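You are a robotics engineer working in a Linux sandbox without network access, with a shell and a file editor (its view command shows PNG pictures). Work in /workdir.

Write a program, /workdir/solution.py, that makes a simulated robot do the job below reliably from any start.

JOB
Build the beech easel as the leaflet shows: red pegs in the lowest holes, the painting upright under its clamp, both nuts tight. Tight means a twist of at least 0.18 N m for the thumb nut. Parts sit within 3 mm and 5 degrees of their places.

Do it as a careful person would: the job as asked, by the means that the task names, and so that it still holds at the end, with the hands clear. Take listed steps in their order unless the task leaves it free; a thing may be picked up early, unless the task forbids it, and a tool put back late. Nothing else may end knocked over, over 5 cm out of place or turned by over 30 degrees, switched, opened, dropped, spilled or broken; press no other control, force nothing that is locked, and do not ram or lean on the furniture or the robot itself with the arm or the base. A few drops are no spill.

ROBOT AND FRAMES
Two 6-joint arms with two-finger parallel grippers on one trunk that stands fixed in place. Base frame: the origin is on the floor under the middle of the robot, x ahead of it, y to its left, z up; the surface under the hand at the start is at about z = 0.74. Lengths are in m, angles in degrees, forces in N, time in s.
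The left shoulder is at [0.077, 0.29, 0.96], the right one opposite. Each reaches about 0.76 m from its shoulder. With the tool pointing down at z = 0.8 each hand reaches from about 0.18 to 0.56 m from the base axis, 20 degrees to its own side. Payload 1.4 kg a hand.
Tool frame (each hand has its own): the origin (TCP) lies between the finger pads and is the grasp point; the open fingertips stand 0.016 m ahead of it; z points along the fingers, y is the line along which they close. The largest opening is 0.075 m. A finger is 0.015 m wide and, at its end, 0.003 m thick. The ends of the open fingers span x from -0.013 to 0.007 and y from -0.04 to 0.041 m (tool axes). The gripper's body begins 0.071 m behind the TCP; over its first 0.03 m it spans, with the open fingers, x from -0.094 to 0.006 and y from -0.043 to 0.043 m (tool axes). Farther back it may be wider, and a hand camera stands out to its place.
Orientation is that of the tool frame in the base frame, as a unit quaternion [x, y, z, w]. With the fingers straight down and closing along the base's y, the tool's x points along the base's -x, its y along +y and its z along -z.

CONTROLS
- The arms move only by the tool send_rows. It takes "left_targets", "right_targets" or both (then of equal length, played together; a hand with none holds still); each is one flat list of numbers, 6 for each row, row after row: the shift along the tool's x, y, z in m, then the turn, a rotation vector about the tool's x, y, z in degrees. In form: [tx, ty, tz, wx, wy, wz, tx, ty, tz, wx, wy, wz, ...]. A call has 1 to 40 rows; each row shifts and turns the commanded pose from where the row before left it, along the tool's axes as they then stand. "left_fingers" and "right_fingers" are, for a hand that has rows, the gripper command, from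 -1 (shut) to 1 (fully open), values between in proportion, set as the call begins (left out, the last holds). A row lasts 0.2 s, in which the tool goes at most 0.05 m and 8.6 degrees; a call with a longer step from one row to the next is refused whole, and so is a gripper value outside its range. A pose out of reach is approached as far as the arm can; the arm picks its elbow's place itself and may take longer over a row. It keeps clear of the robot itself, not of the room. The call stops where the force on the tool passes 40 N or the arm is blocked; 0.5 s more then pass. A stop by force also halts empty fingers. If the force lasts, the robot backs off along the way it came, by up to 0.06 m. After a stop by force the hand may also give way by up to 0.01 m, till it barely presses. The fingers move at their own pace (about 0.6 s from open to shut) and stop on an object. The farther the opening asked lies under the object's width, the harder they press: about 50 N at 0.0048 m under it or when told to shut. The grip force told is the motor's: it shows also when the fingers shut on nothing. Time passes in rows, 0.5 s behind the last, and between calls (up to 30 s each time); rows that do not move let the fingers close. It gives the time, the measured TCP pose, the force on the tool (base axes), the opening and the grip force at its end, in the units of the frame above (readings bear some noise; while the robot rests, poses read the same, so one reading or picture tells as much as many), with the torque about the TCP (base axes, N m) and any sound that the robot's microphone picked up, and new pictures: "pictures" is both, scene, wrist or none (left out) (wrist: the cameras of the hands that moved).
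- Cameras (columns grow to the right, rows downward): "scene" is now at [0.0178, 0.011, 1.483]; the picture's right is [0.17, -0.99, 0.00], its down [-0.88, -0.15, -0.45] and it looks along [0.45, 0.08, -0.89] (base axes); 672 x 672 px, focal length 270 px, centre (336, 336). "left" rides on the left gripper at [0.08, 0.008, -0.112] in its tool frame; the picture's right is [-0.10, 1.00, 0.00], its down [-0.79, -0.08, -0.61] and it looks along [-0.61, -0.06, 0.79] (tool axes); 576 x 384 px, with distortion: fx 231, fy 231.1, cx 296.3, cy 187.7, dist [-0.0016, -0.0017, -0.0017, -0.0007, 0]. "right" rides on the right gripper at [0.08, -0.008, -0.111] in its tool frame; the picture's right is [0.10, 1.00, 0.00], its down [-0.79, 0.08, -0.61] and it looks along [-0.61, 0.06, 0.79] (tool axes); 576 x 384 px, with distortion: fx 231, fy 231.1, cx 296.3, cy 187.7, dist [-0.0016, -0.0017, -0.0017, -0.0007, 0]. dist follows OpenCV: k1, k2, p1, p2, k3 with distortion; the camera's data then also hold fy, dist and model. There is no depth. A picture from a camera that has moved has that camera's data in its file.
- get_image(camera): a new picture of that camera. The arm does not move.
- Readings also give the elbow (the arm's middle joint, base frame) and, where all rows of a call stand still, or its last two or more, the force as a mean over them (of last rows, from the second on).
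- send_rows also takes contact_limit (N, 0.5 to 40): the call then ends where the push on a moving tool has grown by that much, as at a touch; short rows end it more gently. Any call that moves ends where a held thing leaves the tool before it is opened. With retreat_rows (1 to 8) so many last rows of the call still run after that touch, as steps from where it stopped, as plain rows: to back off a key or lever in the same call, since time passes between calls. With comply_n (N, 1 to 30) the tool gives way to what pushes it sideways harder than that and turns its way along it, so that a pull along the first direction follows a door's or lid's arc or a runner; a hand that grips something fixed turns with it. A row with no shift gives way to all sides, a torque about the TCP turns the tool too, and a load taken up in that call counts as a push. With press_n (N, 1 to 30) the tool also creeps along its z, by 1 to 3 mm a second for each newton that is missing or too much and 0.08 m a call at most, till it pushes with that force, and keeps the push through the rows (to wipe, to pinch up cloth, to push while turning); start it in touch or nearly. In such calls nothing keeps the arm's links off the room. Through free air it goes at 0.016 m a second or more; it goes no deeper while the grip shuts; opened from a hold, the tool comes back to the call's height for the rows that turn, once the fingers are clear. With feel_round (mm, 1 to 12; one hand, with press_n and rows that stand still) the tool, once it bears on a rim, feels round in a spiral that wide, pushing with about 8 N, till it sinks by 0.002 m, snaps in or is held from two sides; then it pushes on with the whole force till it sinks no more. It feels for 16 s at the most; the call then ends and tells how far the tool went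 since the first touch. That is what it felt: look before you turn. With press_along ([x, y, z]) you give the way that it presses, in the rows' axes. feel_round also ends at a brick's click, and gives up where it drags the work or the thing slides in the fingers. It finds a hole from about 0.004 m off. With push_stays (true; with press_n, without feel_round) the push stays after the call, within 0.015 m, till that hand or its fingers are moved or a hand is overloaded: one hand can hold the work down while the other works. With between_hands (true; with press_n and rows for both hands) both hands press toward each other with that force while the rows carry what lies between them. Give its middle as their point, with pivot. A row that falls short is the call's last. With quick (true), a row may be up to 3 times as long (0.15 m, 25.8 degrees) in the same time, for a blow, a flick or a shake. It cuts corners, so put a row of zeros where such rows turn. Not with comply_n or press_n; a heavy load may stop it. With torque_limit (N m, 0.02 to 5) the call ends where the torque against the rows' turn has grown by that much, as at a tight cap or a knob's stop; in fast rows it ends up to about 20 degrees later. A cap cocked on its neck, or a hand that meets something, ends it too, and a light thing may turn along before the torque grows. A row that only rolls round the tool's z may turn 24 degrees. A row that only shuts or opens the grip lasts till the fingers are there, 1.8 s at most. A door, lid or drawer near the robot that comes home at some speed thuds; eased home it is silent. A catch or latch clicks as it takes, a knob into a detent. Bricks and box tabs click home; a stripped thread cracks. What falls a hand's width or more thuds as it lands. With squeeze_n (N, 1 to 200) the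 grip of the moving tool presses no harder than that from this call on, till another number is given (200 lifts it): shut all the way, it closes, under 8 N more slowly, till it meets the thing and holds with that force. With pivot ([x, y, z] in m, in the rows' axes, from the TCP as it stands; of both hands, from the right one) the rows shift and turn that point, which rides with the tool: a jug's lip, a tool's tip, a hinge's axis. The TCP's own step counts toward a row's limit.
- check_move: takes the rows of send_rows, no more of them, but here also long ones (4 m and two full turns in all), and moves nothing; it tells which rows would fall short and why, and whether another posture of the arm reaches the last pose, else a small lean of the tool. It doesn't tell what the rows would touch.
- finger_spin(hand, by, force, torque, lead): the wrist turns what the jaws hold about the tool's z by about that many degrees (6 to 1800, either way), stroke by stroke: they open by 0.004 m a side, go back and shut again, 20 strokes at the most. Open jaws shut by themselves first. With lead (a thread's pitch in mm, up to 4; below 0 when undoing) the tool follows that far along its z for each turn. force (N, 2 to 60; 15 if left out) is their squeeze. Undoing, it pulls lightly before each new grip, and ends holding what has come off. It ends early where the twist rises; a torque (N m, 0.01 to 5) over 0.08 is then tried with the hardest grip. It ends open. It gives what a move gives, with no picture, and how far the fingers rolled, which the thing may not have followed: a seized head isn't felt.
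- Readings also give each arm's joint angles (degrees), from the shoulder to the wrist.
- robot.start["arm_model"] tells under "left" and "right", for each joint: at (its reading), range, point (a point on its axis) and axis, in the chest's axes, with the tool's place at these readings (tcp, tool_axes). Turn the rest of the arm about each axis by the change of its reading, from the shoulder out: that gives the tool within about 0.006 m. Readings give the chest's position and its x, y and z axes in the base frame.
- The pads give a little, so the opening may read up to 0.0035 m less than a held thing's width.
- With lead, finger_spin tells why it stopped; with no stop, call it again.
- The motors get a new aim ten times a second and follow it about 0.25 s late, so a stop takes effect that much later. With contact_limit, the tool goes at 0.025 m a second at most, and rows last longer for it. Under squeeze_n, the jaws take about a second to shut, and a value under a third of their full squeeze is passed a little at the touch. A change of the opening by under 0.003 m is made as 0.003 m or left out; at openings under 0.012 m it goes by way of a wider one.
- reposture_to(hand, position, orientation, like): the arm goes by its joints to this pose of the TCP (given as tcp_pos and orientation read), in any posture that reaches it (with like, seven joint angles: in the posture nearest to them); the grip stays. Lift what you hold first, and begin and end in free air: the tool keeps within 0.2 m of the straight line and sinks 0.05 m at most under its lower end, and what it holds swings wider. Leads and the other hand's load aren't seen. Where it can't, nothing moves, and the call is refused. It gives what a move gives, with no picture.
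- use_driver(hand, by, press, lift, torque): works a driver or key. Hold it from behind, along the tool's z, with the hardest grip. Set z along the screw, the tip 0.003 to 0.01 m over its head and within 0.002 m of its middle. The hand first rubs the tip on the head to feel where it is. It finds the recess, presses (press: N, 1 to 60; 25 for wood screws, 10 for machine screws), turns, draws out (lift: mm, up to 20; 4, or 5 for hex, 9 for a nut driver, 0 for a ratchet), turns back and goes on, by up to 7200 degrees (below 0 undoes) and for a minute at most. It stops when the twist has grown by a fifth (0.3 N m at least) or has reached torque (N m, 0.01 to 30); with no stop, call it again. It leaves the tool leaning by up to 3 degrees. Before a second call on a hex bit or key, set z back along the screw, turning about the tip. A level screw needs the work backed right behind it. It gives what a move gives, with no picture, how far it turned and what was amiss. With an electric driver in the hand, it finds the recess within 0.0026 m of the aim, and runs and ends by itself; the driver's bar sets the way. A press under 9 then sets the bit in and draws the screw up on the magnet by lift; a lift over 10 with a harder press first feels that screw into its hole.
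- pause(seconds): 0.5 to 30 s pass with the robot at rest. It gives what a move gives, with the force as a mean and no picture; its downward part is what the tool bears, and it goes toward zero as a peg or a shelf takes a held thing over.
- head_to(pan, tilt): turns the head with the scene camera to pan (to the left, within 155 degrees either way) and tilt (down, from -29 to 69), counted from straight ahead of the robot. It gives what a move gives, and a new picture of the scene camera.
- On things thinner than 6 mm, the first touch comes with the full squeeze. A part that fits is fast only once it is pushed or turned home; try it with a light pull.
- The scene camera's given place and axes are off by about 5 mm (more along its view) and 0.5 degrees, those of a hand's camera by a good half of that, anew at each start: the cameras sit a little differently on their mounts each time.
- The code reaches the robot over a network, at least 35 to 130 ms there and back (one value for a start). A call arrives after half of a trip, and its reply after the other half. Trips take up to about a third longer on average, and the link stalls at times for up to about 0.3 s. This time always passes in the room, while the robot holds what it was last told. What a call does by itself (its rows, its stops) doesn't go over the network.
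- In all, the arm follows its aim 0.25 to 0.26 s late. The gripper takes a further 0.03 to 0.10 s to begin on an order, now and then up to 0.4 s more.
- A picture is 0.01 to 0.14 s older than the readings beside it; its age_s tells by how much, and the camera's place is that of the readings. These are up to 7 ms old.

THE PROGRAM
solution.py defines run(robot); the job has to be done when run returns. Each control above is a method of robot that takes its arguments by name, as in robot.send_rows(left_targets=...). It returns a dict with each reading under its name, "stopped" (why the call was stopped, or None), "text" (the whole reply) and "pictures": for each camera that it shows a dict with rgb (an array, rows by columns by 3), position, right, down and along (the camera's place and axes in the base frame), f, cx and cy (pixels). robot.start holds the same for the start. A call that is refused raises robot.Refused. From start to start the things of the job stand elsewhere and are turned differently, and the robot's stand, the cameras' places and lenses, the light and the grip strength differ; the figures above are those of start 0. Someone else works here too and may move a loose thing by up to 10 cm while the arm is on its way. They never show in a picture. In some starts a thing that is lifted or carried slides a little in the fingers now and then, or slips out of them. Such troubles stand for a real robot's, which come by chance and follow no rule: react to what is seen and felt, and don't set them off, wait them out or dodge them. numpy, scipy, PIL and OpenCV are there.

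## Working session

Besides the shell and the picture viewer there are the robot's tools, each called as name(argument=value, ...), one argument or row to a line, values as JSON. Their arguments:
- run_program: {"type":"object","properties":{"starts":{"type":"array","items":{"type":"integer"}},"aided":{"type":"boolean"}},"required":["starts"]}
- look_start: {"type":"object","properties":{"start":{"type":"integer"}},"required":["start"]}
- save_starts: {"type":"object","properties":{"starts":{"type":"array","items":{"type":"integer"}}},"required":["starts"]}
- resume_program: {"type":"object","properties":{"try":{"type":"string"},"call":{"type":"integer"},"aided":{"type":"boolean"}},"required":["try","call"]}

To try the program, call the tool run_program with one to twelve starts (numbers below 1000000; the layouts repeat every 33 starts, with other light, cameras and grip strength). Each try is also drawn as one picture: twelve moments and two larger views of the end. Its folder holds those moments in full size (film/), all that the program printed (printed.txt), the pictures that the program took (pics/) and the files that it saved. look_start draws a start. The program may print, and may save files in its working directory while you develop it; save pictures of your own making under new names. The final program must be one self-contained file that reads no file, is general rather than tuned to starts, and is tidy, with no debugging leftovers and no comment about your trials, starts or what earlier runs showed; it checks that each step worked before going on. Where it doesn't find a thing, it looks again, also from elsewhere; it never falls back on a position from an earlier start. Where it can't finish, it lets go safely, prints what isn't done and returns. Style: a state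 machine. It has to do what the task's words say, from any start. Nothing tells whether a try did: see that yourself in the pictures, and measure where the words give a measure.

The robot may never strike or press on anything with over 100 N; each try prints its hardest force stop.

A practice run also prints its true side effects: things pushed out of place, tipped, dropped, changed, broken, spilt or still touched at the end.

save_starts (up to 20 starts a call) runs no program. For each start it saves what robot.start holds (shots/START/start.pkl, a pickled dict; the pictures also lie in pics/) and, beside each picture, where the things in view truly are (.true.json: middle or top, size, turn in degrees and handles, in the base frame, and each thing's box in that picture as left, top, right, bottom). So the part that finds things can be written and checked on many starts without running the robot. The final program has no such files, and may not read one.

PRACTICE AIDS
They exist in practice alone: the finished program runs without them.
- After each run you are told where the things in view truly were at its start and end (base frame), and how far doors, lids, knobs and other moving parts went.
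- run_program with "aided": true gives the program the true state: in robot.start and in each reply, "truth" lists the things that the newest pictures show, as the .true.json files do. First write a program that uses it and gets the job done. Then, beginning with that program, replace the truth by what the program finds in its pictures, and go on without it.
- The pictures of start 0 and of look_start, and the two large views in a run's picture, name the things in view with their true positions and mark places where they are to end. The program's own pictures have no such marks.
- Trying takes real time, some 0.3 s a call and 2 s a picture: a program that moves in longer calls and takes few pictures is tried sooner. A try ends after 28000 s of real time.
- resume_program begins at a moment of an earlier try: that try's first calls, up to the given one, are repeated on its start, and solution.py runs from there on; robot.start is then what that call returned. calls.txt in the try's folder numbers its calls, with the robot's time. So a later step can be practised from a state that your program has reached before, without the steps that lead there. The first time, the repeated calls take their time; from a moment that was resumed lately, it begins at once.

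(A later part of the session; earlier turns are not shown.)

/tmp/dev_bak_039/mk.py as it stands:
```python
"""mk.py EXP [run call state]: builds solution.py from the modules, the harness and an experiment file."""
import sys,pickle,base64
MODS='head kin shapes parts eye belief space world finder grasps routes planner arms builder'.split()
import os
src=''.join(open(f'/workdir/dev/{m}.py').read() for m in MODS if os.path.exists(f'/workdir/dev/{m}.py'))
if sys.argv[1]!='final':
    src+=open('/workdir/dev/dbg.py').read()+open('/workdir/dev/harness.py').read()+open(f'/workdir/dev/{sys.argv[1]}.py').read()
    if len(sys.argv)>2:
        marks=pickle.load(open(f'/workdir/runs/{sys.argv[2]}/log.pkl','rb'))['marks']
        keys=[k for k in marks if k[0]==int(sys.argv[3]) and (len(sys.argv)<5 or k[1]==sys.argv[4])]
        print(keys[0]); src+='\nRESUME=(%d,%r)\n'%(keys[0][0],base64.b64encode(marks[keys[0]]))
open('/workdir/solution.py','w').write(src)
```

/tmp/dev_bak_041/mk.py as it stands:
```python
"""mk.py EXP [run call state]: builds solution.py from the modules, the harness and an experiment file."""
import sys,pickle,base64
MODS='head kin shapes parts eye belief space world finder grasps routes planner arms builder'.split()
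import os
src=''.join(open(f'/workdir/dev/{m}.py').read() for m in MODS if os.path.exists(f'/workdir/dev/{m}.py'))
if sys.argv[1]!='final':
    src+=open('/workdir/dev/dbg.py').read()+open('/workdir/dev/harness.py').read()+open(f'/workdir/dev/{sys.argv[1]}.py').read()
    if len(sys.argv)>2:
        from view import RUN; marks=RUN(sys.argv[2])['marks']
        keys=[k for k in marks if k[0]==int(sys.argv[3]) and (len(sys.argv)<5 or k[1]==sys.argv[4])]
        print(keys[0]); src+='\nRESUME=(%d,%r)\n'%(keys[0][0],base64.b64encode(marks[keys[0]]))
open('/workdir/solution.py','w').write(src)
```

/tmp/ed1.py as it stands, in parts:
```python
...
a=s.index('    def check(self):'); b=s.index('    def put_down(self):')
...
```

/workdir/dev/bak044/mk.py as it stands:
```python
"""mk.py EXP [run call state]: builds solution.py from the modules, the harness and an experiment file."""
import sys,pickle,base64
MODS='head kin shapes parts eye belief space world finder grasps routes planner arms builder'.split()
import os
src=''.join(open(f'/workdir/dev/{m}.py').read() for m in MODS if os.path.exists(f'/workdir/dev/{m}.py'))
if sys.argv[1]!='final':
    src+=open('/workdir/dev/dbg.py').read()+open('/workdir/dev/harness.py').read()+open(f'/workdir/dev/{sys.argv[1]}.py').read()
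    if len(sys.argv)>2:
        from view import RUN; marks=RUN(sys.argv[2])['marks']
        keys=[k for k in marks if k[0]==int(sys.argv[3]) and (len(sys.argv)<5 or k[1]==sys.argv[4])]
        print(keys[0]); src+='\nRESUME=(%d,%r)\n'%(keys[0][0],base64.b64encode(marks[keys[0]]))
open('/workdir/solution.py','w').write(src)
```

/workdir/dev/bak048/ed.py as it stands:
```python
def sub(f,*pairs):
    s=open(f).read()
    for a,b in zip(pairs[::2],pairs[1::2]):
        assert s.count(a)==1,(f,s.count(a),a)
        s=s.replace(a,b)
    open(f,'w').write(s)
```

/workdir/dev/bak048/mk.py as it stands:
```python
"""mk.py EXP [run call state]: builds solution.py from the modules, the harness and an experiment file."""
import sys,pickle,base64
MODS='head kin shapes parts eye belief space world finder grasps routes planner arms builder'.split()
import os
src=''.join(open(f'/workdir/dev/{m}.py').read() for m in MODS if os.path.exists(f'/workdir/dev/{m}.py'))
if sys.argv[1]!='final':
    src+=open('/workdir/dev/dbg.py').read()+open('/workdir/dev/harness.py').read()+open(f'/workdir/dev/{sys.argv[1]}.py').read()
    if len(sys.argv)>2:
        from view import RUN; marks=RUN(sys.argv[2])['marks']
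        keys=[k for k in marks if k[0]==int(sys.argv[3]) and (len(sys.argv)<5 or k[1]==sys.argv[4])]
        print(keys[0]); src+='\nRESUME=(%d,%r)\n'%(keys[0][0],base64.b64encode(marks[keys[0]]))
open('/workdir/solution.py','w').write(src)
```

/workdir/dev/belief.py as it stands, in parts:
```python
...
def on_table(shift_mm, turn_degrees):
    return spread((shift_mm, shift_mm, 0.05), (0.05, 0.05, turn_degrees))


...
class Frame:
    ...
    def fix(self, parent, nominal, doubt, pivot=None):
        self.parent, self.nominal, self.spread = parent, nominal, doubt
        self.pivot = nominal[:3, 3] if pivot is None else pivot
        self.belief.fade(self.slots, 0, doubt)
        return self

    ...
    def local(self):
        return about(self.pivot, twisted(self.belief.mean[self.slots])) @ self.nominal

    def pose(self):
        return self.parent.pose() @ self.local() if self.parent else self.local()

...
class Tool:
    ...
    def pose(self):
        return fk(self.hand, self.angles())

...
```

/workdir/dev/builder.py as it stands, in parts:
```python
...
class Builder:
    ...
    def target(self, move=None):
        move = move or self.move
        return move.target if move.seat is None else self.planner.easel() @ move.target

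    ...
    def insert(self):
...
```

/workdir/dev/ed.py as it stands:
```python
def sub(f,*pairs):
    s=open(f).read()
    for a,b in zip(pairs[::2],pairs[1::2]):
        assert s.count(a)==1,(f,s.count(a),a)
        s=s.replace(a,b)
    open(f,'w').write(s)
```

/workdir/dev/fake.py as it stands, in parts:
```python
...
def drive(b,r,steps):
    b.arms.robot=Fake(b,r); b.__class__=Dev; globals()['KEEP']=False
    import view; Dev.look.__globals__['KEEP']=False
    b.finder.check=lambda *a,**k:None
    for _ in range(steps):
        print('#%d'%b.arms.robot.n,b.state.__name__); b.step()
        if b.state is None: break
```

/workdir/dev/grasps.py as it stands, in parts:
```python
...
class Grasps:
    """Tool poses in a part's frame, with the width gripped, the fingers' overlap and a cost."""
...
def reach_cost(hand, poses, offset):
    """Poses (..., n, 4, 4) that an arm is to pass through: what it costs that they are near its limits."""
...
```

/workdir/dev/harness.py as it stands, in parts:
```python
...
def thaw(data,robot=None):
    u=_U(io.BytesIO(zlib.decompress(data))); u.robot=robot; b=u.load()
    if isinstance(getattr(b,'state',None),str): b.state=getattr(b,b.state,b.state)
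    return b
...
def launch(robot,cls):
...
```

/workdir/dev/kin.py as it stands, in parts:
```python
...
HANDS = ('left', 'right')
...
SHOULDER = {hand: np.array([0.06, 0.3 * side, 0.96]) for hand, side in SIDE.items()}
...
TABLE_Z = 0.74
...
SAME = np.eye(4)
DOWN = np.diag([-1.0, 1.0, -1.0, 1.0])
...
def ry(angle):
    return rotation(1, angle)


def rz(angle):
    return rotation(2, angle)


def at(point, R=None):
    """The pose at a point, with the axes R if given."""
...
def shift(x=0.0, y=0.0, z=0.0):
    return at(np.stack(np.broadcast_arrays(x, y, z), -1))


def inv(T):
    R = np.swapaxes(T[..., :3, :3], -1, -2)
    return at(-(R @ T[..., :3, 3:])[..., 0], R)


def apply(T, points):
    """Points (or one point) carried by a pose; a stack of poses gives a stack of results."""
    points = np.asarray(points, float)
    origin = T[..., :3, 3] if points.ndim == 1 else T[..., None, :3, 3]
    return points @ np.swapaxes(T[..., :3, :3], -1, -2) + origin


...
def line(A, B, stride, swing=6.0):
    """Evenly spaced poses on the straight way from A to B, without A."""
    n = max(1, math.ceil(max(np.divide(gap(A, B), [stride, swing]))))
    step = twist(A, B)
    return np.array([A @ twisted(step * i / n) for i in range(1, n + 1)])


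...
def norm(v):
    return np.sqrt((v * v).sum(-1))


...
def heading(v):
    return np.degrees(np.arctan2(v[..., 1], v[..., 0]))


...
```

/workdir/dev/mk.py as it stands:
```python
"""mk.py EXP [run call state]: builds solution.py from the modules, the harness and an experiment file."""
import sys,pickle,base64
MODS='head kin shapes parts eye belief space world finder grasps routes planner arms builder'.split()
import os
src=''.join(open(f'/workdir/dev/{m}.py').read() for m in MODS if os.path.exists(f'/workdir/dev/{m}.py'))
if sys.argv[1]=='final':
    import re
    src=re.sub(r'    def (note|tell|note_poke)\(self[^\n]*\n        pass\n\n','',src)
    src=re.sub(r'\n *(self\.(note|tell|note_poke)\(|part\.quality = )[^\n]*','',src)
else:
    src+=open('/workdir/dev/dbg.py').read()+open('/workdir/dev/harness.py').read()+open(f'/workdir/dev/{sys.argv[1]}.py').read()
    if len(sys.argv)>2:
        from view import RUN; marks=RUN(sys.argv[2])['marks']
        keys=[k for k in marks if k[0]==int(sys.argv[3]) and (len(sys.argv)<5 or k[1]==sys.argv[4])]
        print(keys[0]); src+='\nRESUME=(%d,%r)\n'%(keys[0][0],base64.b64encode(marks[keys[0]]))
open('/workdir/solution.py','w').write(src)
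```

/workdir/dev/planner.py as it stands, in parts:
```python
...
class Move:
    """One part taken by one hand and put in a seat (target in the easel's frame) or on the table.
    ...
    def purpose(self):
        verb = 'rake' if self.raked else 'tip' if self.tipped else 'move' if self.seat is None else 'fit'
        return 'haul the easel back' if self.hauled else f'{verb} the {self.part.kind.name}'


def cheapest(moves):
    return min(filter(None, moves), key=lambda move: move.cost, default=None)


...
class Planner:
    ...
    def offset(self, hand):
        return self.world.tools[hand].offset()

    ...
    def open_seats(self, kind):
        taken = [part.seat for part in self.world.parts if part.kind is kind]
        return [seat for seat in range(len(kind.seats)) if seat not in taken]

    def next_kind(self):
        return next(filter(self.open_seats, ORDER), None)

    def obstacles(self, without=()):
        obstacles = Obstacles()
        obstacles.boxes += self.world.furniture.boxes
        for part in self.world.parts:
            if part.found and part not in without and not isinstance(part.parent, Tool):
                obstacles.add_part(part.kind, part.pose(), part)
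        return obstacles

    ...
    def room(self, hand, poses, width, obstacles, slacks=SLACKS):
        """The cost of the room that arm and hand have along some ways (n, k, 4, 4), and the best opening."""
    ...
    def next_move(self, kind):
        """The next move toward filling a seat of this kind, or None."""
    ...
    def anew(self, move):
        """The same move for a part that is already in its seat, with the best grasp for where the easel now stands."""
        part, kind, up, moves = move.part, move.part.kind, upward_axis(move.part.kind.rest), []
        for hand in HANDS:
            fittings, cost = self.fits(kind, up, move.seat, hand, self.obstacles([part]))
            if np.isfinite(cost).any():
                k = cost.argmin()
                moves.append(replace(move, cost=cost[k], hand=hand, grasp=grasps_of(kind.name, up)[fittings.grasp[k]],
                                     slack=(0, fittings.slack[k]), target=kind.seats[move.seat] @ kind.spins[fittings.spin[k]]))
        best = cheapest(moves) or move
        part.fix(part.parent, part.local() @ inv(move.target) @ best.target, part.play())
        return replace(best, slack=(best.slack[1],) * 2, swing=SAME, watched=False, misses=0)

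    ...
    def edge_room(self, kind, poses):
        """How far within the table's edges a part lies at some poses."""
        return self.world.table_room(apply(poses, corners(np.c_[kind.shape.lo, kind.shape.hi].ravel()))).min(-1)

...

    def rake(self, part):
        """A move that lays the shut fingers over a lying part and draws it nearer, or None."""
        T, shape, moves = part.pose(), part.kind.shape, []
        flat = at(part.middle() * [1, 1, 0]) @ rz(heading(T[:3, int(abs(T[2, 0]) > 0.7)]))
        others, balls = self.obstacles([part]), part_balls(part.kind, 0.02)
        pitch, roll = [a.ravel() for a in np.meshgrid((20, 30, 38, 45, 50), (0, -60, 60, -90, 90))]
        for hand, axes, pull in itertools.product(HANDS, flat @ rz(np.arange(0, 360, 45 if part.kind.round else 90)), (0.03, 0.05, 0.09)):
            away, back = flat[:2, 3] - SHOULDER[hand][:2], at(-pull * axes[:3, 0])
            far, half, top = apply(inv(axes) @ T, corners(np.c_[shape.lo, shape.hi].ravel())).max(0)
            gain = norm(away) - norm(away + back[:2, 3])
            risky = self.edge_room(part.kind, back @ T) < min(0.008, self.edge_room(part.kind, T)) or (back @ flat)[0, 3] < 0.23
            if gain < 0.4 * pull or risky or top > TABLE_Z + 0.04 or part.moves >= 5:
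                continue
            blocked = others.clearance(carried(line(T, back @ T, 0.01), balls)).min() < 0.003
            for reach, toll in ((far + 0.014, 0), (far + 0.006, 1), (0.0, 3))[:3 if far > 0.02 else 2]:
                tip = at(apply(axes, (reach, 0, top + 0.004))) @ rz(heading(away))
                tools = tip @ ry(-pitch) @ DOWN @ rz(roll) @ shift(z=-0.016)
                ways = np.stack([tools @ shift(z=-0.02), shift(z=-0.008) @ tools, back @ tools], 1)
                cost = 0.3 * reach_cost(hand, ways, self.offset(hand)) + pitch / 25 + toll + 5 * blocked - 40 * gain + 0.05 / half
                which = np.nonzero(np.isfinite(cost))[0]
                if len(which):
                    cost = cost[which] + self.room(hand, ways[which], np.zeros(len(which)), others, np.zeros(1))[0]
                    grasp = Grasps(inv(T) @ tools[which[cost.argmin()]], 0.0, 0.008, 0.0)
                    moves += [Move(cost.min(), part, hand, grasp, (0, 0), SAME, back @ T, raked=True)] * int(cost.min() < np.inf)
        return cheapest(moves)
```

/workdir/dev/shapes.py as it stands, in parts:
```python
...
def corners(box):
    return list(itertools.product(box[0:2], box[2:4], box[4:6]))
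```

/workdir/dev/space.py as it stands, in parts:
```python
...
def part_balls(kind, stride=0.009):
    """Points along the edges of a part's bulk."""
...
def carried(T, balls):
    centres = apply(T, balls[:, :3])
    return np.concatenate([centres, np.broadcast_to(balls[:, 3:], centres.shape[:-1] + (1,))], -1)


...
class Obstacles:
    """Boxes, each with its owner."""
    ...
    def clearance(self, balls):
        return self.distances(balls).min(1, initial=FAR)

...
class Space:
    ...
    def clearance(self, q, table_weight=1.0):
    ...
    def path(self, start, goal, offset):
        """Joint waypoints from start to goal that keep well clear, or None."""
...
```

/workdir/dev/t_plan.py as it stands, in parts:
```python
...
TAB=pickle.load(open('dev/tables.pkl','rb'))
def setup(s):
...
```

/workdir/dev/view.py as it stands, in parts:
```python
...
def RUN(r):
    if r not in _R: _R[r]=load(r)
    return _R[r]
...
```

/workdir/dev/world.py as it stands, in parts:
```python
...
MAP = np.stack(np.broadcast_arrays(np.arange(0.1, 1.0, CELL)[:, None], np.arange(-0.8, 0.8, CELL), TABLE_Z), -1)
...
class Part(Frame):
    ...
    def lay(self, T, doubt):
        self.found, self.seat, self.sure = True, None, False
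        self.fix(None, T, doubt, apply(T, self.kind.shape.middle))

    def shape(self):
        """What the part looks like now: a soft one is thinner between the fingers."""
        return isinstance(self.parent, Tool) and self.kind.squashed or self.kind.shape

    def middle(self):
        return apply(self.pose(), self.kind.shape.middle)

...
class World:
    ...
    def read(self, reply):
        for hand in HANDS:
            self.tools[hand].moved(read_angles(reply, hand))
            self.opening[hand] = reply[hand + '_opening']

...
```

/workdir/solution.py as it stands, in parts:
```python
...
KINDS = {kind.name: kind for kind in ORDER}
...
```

```bash
cd /workdir; grep -n "screw nut\|look_on upright\|approach cup\|poke painting\| choose" runs/050_start58/out.txt | sed -n '18,60p' | tr '\n' ';'; cat > /tmp/t25.py <<'E'
import sys; sys.path.insert(0,'/workdir/dev')
from fake import *
r,call,state,steps=sys.argv[1:5]
b=thaw(RUN(r)['marks'][(int(call),state)]); b.planner.hauls=0
b.clamping=getattr(b,"clamping",None); b.pending=None; b.impasses=0
if len(sys.argv)>5: exec(sys.argv[5])
drive(b,r,int(steps))
E
```

```text
326:#357 920s choose ;335:#368 966s look_on upright right seat 1;359:#392 1020s choose ;395:#430 1143s choose ;431:#464 1231s choose ;445:#478 1284s choose ;456:#492 1326s choose ;529:#546 1439s choose ;540:#560 1485s choose ;572:#591 1570s choose ;620:#631 1674s choose ;623:#637 1701s poke painting right seat 0;629:#643 1717s choose ;658:#670 1792s choose ;667:#686 1842s choose ;676:#697 1874s choose ;699:#717 1934s screw nut right seat 0;705:#723 1949s screw nut right seat 0;711:#731 1970s screw nut right seat 0;717:#738 1988s screw nut right seat 0;723:#745 2007s screw nut right seat 0;729:#752 2024s screw nut right seat 0;735:#759 2042s screw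 nut right seat 0;741:#767 2061s screw nut right seat 0;747:#774 2078s screw nut right seat 0;753:#781 2096s screw nut right seat 0;759:#789 2116s screw nut right seat 0;765:#797 2136s screw nut right seat 0;771:#805 2156s screw nut right seat 0;777:#812 2174s screw nut right seat 0;783:#820 2194s screw nut right seat 0;789:#839 2224s screw nut right seat 0;794:#859 2253s screw nut right seat 0;803:#876 2273s choose ;812:#887 2315s choose ;824:#903 2368s choose ;833:#913 2404s choose ;856:#937 2469s screw nut right seat 1;862:#944 2487s screw nut right seat 1;868:#952 2505s screw nut right seat 1;874:#959 2521s screw nut right seat 1;880:#965 2534s screw nut right seat 1;886:#971 2549s screw nut right seat 1;
```

```bash
cd /workdir; F='grep -v "^  "'; 
echo A; timeout 200 python3 /tmp/t25.py 050_start58 752 screw 16 'b.move.cramped=5; b.planner.site=shift(x=-0.02)@b.planner.site
_arc=Builder.arc
def arc(s,*a):
    q,g=_arc(s,*a); return (q[:3],20) if s.move.retakes==0 else (q,g)
Builder.arc=arc
Builder.sighting=lambda s:0.8' 2>&1 | grep -v "^  " | tr '\n' ';'
echo; echo B;  timeout 200 python3 /tmp/t25.py 050_start58 697 choose 5 'b.planner.next_move=lambda k:None' 2>&1 | grep -v "^  " | tr '\n' ';'
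echo; echo C;  timeout 200 python3 /tmp/t25.py 050_start58 368 look_on 5 'p=b.move.part; p.fix(p.parent,ry(55)@p.local(),p.play()*0.1,np.zeros(3)); b.state=b.recover' 2>&1 | grep -v "^  " | tr '\n' ';'
echo; echo D;  timeout 200 python3 /tmp/t25.py 050_start58 643 choose 9 'b.pending=b.clamping or b.move; Builder.sighting=lambda s:0.8; print(b.pending.part.kind.name)' 2>&1 | grep -v "^  " | tr '\n' ';'
```

```text
A
#0 screw;#1 let_go;#1 release;#4 check;#4 choose;Right hand: haul the easel back.;#5 approach;#9 take;#13 drag;#15 release;#18 check;#18 choose;Right hand: fit the nut.;#18 approach;Trouble: the right arm cannot reach there.;#20 recover;#24 check;#24 choose;Right hand: fit the nut.;#24 approach;Trouble: the right arm cannot reach there.;
B
#0 choose;#0 inspect;#3 choose;#3 inspect;Trouble: no way to take the nut.;#3 recover;
C
#0 recover;#2 put_down;#3 shed;#6 release;#9 search;Trouble: the upright is not to be seen.;
D
/workdir/dev/arms.py:12: RuntimeWarning: divide by zero encountered in divide;/workdir/dev/arms.py:12: RuntimeWarning: invalid value encountered in divide;/workdir/dev/arms.py:98: RuntimeWarning: invalid value encountered in matmul;painting;#0 choose;Right hand: fit the painting.;#0 approach;#2 take;Traceback (most recent call last):;numpy.linalg.LinAlgError: SVD did not converge in Linear Least Squares;Trouble: SVD did not converge in Linear Least Squares.;#2 recover;#5 search;#7 choose;Right hand: fit the head rail.;#7 approach;#11 take;#15 offer; ** On entry to DLASCL parameter number  4 had an illegal value;
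```

```bash
cd /workdir; 
echo A; timeout 200 python3 /tmp/t25.py 050_start58 752 screw 12 'b.move.cramped=5; b.planner.site=shift(x=-0.02)@b.planner.site
_arc=Builder.arc
def arc(s,*a):
    q,g=_arc(s,*a); return (q[:3],20) if s.move.retakes==0 else (q,g)
Builder.arc=arc
Builder.sighting=lambda s:0.8
_ap=Builder.approach
def approach(s):
    m=s.move; G=s.grip_pose(); print("ap",m.cost,G[:3,3],G[:3,2],m.grasp.overlap)
    for z in (0,0.01,0.02,0.03,0.04): print("ap",z,ik(m.hand,G@shift(z=-z))-s.world.tools[m.hand].offset(), ik(m.hand,shift(z=z)@G)-s.world.tools[m.hand].offset())
    return _ap(s)
Builder.approach=approach' 2>&1 | grep -v "^  "
echo; echo D;  timeout 200 python3 /tmp/t25.py 050_start58 631 choose 9 'b.pending=b.clamping=b.move; Builder.sighting=lambda s:0.8; print(b.pending.part.kind.name)' 2>&1 | grep -v "^  " | tr '\n' ';'
```

```text
A
#0 screw
#1 let_go
#1 release
#4 check
#4 choose
Right hand: haul the easel back.
#5 approach
ap 2.211376565147887 [ 0.405 -0.275  0.776] [-0.119  0.13  -0.984] 0.013200545954514687
ap 0 [-4.316 44.425 94.94  50.131 82.011 33.834] [-4.316 44.425 94.94  50.131 82.011 33.834]
ap 0.01 [-4.491 43.441 94.072 52.004 82.033 33.659] [-4.316 43.186 94.501 51.809 82.011 33.834]
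ap 0.02 [-4.665 42.52  93.113 53.905 82.056 33.485] [-4.316 41.999 93.974 53.523 82.011 33.834]
ap 0.03 [-4.838 41.662 92.064 55.833 82.078 33.312] [-4.316 40.867 93.359 55.27  82.011 33.834]
ap 0.04 [-5.009 40.87  90.924 57.786 82.1   33.141] [-4.316 39.791 92.655 57.05  82.011 33.834]
#9 take
#13 drag
#15 release
#18 check
#18 choose
Right hand: fit the nut.
#18 approach
ap 3.6784432001918472 [ 0.377 -0.166  1.008] [-0.167  0.056 -0.984] 0.013200545954514685
ap 0 [  23.67    17.262   77.822   94.491   82.014 -138.362] [  23.67    17.262   77.822   94.491   82.014 -138.362]
ap 0.01 [  23.465   18.006   74.577   97.017   82.04  -138.567] [  23.67    17.693   74.95    96.932   82.014 -138.362]
ap 0.02 [  23.261   18.879   71.126   99.619   82.067 -138.77 ] [  23.67    18.242   71.898   99.435   82.014 -138.362]
ap 0.03 [  23.059   19.9     67.432  102.317   82.093 -138.972] [  23.67    18.922   68.638  102.015   82.014 -138.362]
ap 0.04 [  22.858   21.091   63.445  105.136   82.12  -139.172] [  23.67    19.749   65.134  104.692   82.014 -138.362]
Trouble: the right arm cannot reach there.

D
clamp;#0 choose;Right hand: fit the clamp.;#2 approach;#4 take;#8 resume;#9 slide;#9 seat;#10 release;#13 check;#13 choose;
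```

```bash
cd /workdir/dev; python3 - <<'E'
from ed import sub
sub('planner.py','part.local() @ inv(move.target) @ best.target','at(part.local()[:3, 3] - move.target[:3, 3]) @ best.target')
E
cd /workdir; timeout 200 python3 /tmp/t25.py 050_start58 752 screw 20 'b.move.cramped=5; b.planner.site=shift(x=-0.02)@b.planner.site
_arc=Builder.arc
def arc(s,*a):
    q,g=_arc(s,*a); return (q[:3],20) if s.move.retakes==0 else (q,g)
Builder.arc=arc
Builder.sighting=lambda s:0.8' 2>&1 | grep -v "^  [^ ]" | tr '\n' ';'; for s in 82 88 90 101 75 102; do echo; echo == $s; cat runs/051_start$s/printed.txt | head -24; done
```

```text
#0 screw;#1 let_go;#1 release;#4 check;#4 choose;Right hand: haul the easel back.;#5 approach;#9 take;#13 drag;#15 release;#18 check;#18 choose;Right hand: fit the nut.;#18 approach;#22 take;#26 resume;#27 regrip;#30 screw;   turn #32 h=-7.8 turned 733 late 0 T -0.03 F [0.0, 0.3, 0.1];#32 regrip;#35 screw;#50 regrip;#53 screw;
== 82
Trouble: the dipper rail does not go in.
Trouble: the peg is not rightly between the fingers.
Trouble: no way to take the nut.
Trouble: no way to take the nut.
Trouble: no way to take the nut.
Trouble: no way to take the nut.
Trouble: no way to take the nut.
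Trouble: no way to take the nut.
Trouble: no way to take the nut.
Trouble: no way to take the nut.
Trouble: no way to take the nut.
Trouble: no way to take the nut.
Trouble: no way to take the nut.
Trouble: no way to take the nut.
Trouble: no way to take the nut.
Trouble: no way to take the nut.
Not done: nut, cup.

== 88
Trouble: the right arm cannot reach there.
Trouble: the nut is not on its stud.
Trouble: the right arm cannot reach there.
Trouble: the right arm cannot reach there.
Trouble: the right arm cannot reach there.
Trouble: no way to take the cup.
Trouble: no way to take the cup.
Trouble: no way to take the cup.
Trouble: no way to take the cup.
Trouble: no way to take the cup.
Trouble: no way to take the cup.
Trouble: no way to take the cup.
Trouble: no way to take the cup.
Trouble: no way to take the cup.
Trouble: no way to take the cup.
Trouble: no way to take the cup.
Not done: cup, nut (does not sit right).

== 90
Trouble: the right arm stopped: stopped in row 14 (right hand): the held thing left the tool; the commanded pose is now the measured one.
Trouble: the foot is not rightly between the fingers.
Trouble: the right arm stopped: stopped in row 5 (right hand): the held thing left the tool; the commanded pose is now the measured one.
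Trouble: the right arm cannot reach there.
Not done: peg (may not be pushed home).

== 101
Trouble: the fingers do not get round the clamp.
Trouble: the clamp is not to be seen.
Trouble: the clamp is not to be seen.
Trouble: the clamp is not to be seen.
Trouble: the clamp is not to be seen.
Trouble: the clamp is not to be seen.
Trouble: the clamp is not to be seen.
Trouble: the clamp is not to be seen.
Trouble: the clamp is not to be seen.
Trouble: the clamp is not to be seen.
Trouble: the clamp is not to be seen.
Trouble: the clamp is not to be seen.
Trouble: the clamp is not to be seen.
Trouble: the clamp is not to be seen.
Trouble: the clamp is not to be seen.
Trouble: the clamp is not to be seen.
Not done: sill, foot, foot, dipper rail, upright, upright, peg, peg, ledge, painting, clamp, head rail, nut, nut, cup.

== 75
Trouble: the upright is not rightly between the fingers.
Trouble: the upright is not rightly between the fingers.
Trouble: the upright is not rightly between the fingers.
Trouble: the upright is not rightly between the fingers.
Trouble: the upright is not rightly between the fingers.
Trouble: the upright is not rightly between the fingers.
Trouble: the right arm stopped: stopped in row 5 (right hand): the held thing left the tool; the commanded pose is now the measured one.
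Trouble: the right arm stopped: out of reach.
Trouble: the right arm stopped: out of reach.
Trouble: the right arm stopped: out of reach.
Trouble: the right arm stopped: out of reach.
Trouble: the right arm stopped: out of reach.
Trouble: the right arm stopped: out of reach.
Trouble: the right arm stopped: out of reach.
Trouble: the right arm stopped: out of reach.
Trouble: the right arm stopped: out of reach.
Not done: head rail, nut, nut, cup.

== 102
Trouble: the right arm stopped: stopped in row 5 (right hand): the held thing left the tool; the commanded pose is now the measured one.
Trouble: the right arm stopped: stopped in row 5 (right hand): the held thing left the tool; the commanded pose is now the measured one.
Trouble: the left arm stopped: stopped in row 7 (left hand): the held thing left the tool; the commanded pose is now the measured one.
Trouble: the right arm stopped: stopped in row 5 (right hand): the held thing left the tool; the commanded pose is now the measured one.
Trouble: the nut is not on its stud.
Trouble: no way to take the nut.
Trouble: no way to take the nut.
Trouble: no way to take the nut.
Trouble: no way to take the nut.
Trouble: no way to take the nut.
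Trouble: no way to take the nut.
Trouble: no way to take the nut.
Trouble: no way to take the nut.
Trouble: no way to take the nut.
Trouble: no way to take the nut.
Trouble: no way to take the nut.
Not done: nut, cup.
```

```bash
cd /workdir; cat > /tmp/t53.py <<'E'
import sys; sys.path.insert(0,'/workdir/dev')
from t_plan import *
np.set_printoptions(precision=1,suppress=True,linewidth=200)
w=setup(82); P=Planner(w); print({k:np.round(v[0],3) for k,v in TAB.items()})
az,pitch,roll=[a.ravel() for a in np.meshgrid(np.arange(90,271,15.),(20,30,38,45,52,60),np.arange(0,360,30.))]
for y in (-0.3,-0.2,-0.1,0):
  row=[]
  for x in (0.13,0.14,0.15,0.16,0.17,0.18):
    tools=shift(x,y,TABLE_Z+0.023)@rz(az)@ry(-pitch)@DOWN@rz(roll)@shift(z=-0.016)
    ways=np.stack([tools@shift(z=-0.02),shift(z=-0.008)@tools,shift(x=0.05)@tools],1); best=(np.inf,)
    for h in HANDS:
        c=reach_cost(h,ways,np.zeros(6)); k=np.nonzero(np.isfinite(c))[0]
        if len(k):
            c=c[k]+P.room(h,ways[k],np.zeros(len(k)),Obstacles(),np.zeros(1))[0]; j=k[c.argmin()]
            best=min(best,(round(c.min(),1),h[0],az[j],pitch[j],roll[j]))
    row.append('%.2f %s'%(x,' '.join(map(str,best))))
  print(y,' | '.join(row))
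E
timeout 200 python3 /tmp/t53.py; python3 /tmp/t41.py 2>&1 | head -5
```

```text
{0: np.float64(0.245), 1: np.float64(0.185), 2: np.float64(0.345), 3: np.float64(0.19), 4: np.float64(0.235), 5: np.float64(0.195), 6: np.float64(0.23), 7: np.float64(0.23), 8: np.float64(0.19), 9: np.float64(0.195), 10: np.float64(0.245), 11: np.float64(0.175), 12: np.float64(0.185), 13: np.float64(0.255), 14: np.float64(0.235), 15: np.float64(0.19), 16: np.float64(0.19), 17: np.float64(0.29), 18: np.float64(0.2), 19: np.float64(0.295), 20: np.float64(0.19), 21: np.float64(0.235), 22: np.float64(0.2), 23: np.float64(0.285), 24: np.float64(0.24), 25: np.float64(0.295), 26: np.float64(0.285), 27: np.float64(0.245), 28: np.float64(0.245), 29: np.float64(0.245), 30: np.float64(0.24), 31: np.float64(0.23), 32: np.float64(0.235)}
-0.3 0.13 0.5 r 180.0 60 90.0 | 0.14 0.0 r 165.0 60 90.0 | 0.15 0.0 r 165.0 52 90.0 | 0.16 0.0 r 165.0 45 90.0 | 0.17 0.0 r 150.0 38 90.0 | 0.18 0.0 r 150.0 30 90.0
-0.2 0.13 0.5 r 180.0 60 90.0 | 0.14 0.0 r 165.0 60 90.0 | 0.15 0.0 r 165.0 52 90.0 | 0.16 0.0 l 225.0 60 300.0 | 0.17 0.0 l 225.0 60 300.0 | 0.18 0.0 l 225.0 52 330.0
-0.1 0.13 0.7 r 180.0 60 270.0 | 0.14 0.0 r 165.0 60 90.0 | 0.15 0.0 l 210.0 60 270.0 | 0.16 0.0 l 210.0 52 270.0 | 0.17 0.0 l 195.0 38 150.0 | 0.18 0.0 l 210.0 30 270.0
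0 0.13 1.7 l 195.0 60 270.0 | 0.14 0.4 l 195.0 60 270.0 | 0.15 0.0 l 195.0 52 270.0 | 0.16 0.0 l 180.0 45 120.0 | 0.17 0.0 l 180.0 38 120.0 | 0.18 0.0 l 165.0 30 210.0
-0.3 0.170 Linf/0 Rinf/0 | 0.180 Linf/0 R0.3/1 | 0.185 Linf/0 R0.3/1 | 0.190 Linf/0 R0.3/2 | 0.200 Linf/0 R0.0/2 | 0.210 Linf/0 R0.0/3
-0.2 0.170 Linf/0 Rinf/0 | 0.180 Linf/0 Rinf/0 | 0.185 Linf/0 R0.8/1 | 0.190 Linf/0 R0.3/2 | 0.200 Linf/0 R0.0/3 | 0.210 Linf/0 R0.0/5
-0.14 0.170 Linf/0 Rinf/0 | 0.180 Linf/0 R0.3/1 | 0.185 L0.7/1 R0.3/1 | 0.190 L0.3/1 R0.1/2 | 0.200 L0.1/2 R0.0/3 | 0.210 L0.0/3 R0.0/5
-0.077 0.170 Linf/0 Rinf/0 | 0.180 L1.5/1 R0.3/1 | 0.185 L0.3/1 R0.3/1 | 0.190 L0.3/1 R0.1/2 | 0.200 L0.0/2 R0.0/3 | 0.210 L0.0/4 R0.0/5
0 0.170 Linf/0 Rinf/0 | 0.180 L0.3/1 R0.3/1 | 0.185 L0.3/1 R0.3/1 | 0.190 L0.3/2 R0.3/2 | 0.200 L0.0/2 R0.0/3 | 0.210 L0.0/5 R0.0/5
```

```bash
cd /workdir/dev; python3 - <<'E'
s=open('planner.py').read()
i=s.index('    def rake(self, part):')
s=s[:i]+'''    def rake(self, part):
        """A move that lays the shut fingers over a lying part and draws it nearer, or out from under the robot; or None."""
        T, kind, moves = part.pose(), part.kind, []
        flat = at(part.middle() * [1, 1, 0]) @ rz(heading(T[:3, int(abs(T[2, 0]) > 0.7)]))
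        others, balls, outward = self.obstacles([part]), part_balls(kind, 0.02), flat[0, 3] < 0.22
        turn, pitch, roll = [a.ravel() for a in (np.meshgrid((-25, 0, 25), (38, 48, 58), np.arange(0, 360, 30)) if outward else
                                                 np.meshgrid(0, (20, 30, 38, 45, 50), (0, -60, 60, -90, 90)))]
        if part.moves >= 5 or outward and not part.shy:
            return None
        for hand, axes, pull in itertools.product(HANDS, flat @ rz(np.arange(0, 360, 45 if kind.round else 90)), (0.03, 0.05, 0.09)):
            back = at(-pull * axes[:3, 0])
            away = axes[:2, 0] if outward else flat[:2, 3] - SHOULDER[hand][:2]
            far, half, top = apply(inv(axes) @ T, corners(np.c_[kind.shape.lo, kind.shape.hi].ravel())).max(0)
            gain = min(back[0, 3], 0.05) if outward else norm(away) - norm(away + back[:2, 3])
            risky = self.edge_room(kind, back @ T) < min(0.008, self.edge_room(kind, T)) or (back @ flat)[0, 3] < (0.2 if outward else 0.23)
            if gain < 0.4 * pull or risky or top > TABLE_Z + 0.04:
                continue
            far = max(far, 0) if not kind.round or abs(T[2, 2]) < 0.9 else kind.shape.hi[0]
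            blocked = others.clearance(carried(line(T, back @ T, 0.01), balls)).min() < 0.003
            for reach, toll in ((far + 0.014, 0), (far + 0.006, 1), (0.0, 3))[:3 if far > 0.02 else 2]:
                tip = at(apply(axes, (reach, 0, top + 0.004))) @ rz(heading(away) + turn)
                tools = tip @ ry(-pitch) @ DOWN @ rz(roll) @ shift(z=-0.016)
                ways = np.stack([tools @ shift(z=-0.02), shift(z=-0.008) @ tools, back @ tools, shift(z=0.03) @ back @ tools], 1)
                cost = 0.3 * reach_cost(hand, ways, self.offset(hand)) + pitch / 25 + np.abs(turn) / 25
                cost += toll + 5 * blocked - 40 * gain + 0.05 / half
                which = np.nonzero(np.isfinite(cost))[0]
                if len(which):
                    cost = cost[which] + self.room(hand, ways[which], np.zeros(len(which)), others, np.zeros(1))[0]
                    grasp = Grasps(inv(T) @ tools[which[cost.argmin()]], 0.0, 0.008, 0.0)
                    moves += [Move(cost.min(), part, hand, grasp, (0, 0), SAME, back @ T, raked=True)] * int(cost.min() < np.inf)
        return cheapest(moves)
'''
s=s.replace("far = max(far, 0) if not kind.round or abs(T[2, 2]) < 0.9 else kind.shape.hi[0]","far = kind.shape.hi[0] if kind.round and abs(T[2, 2]) > 0.9 else far")
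open('planner.py','w').write(s)
E
cat > /tmp/t54.py <<'E'
import sys; sys.path.insert(0,'/workdir/dev')
from t_plan import *
np.set_printoptions(precision=3,suppress=True,linewidth=200)
w=setup(82); P=Planner(w); P.site=shift(0.453,-0.172,TABLE_Z)@rz(-40); w.table=np.maximum(w.table,np.minimum(MAP[...,0]-0.14,0.3-MAP[...,0]))
nut=min((p for p in w.parts if p.kind.name=='nut'),key=lambda p:p.middle()[0])
for p in w.parts:
    if p is not nut and p.kind.name!='cup':
        s=P.open_seats(p.kind)[0]; p.fix(None,P.site@p.kind.seats[s],on_table(1,1)); p.seat=s
for x,y in ((0.16,-0.1),(0.175,-0.2),(0.175,0.1),(0.72,0.3),(0.66,-0.5),(0.62,0.1)):
  for shy in (0,1):
    nut.lay(shift(x,y,TABLE_Z),on_table(1,0)); nut.shy=shy; t=time.time(); m=P.next_move(nut.kind)
    print(x,y,shy,m and (m.purpose(),m.hand,round(m.cost,1),m.target[:2,3],(nut.pose()@m.grasp.poses)[:3,2]),'%.1f'%(time.time()-t))
E
cd /workdir; timeout 300 python3 /tmp/t54.py; cat dev/e12.py
```

```text
0.16 -0.1 0 None 3.0
0.16 -0.1 1 ('rake the nut', 'right', np.float64(5.4), array([ 0.21, -0.1 ]), array([-0.848,  0.   , -0.53 ])) 3.3
0.175 -0.2 0 None 2.0
0.175 -0.2 1 ('rake the nut', 'right', np.float64(3.5), array([ 0.239, -0.264]), array([-0.698,  0.254, -0.669])) 3.0
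0.175 0.1 0 None 2.5
0.175 0.1 1 ('rake the nut', 'left', np.float64(3.5), array([0.239, 0.164]), array([-0.698, -0.254, -0.669])) 3.4
0.72 0.3 0 ('move the nut', 'left', np.float64(7.5), array([0.445, 0.02 ]), array([ 0.   , -0.766, -0.643])) 0.1
0.72 0.3 1 ('move the nut', 'left', np.float64(7.5), array([0.445, 0.02 ]), array([ 0.   , -0.766, -0.643])) 0.1
0.66 -0.5 0 ('move the nut', 'right', np.float64(7.1), array([ 0.545, -0.43 ]), array([ 0.   , -0.643, -0.766])) 0.2
0.66 -0.5 1 ('move the nut', 'right', np.float64(7.1), array([ 0.545, -0.43 ]), array([ 0.   , -0.643, -0.766])) 0.2
0.62 0.1 0 None 0.5
0.62 0.1 1 None 0.5
class E(Dev):
    TROUBLES=5; MAXTIME=5400; MAXCALLS=25
def run(robot): launch(robot,E)
```

```bash
cd /workdir; cat > dev/e13.py <<'E'
class E(Dev):
    TROUBLES=9; MAXTIME=6300; MAXCALLS=2400
    forced=None
    def screw(self):
        if self.forced is None: self.forced=int(self.world.cameras['left'].nominal[0,3]*1e6+self.planner.site[0,3]*1e3)%3==0
        if self.forced is True and self.move.turned>700:
            print('FORCED'); self.forced=1; self.planner.site=shift(x=-0.012)@self.planner.site; self.move.retakes=max(self.move.retakes,1)
            return self.let_go
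        return super().screw()
    def choose(self):
        if self.forced==1 and self.forced is not True and self.planner.next_kind() is KINDS['cup'] and not any(self.pokes_left.values()) and not self.pending:
            print('FORCED inspect'); self.forced=0; self.move=None; return self.inspect
        return super().choose()
def run(robot): launch(robot,E)
E
python3 dev/mk.py e13; python3 -m pyflakes solution.py 2>&1 | head; python3 -c "
import ast;ast.parse(open('/workdir/solution.py').read())"; mkdir -p dev/bak052; cp dev/*.py dev/bak052/
```

```text
python3.13: No module named pyflakes
```

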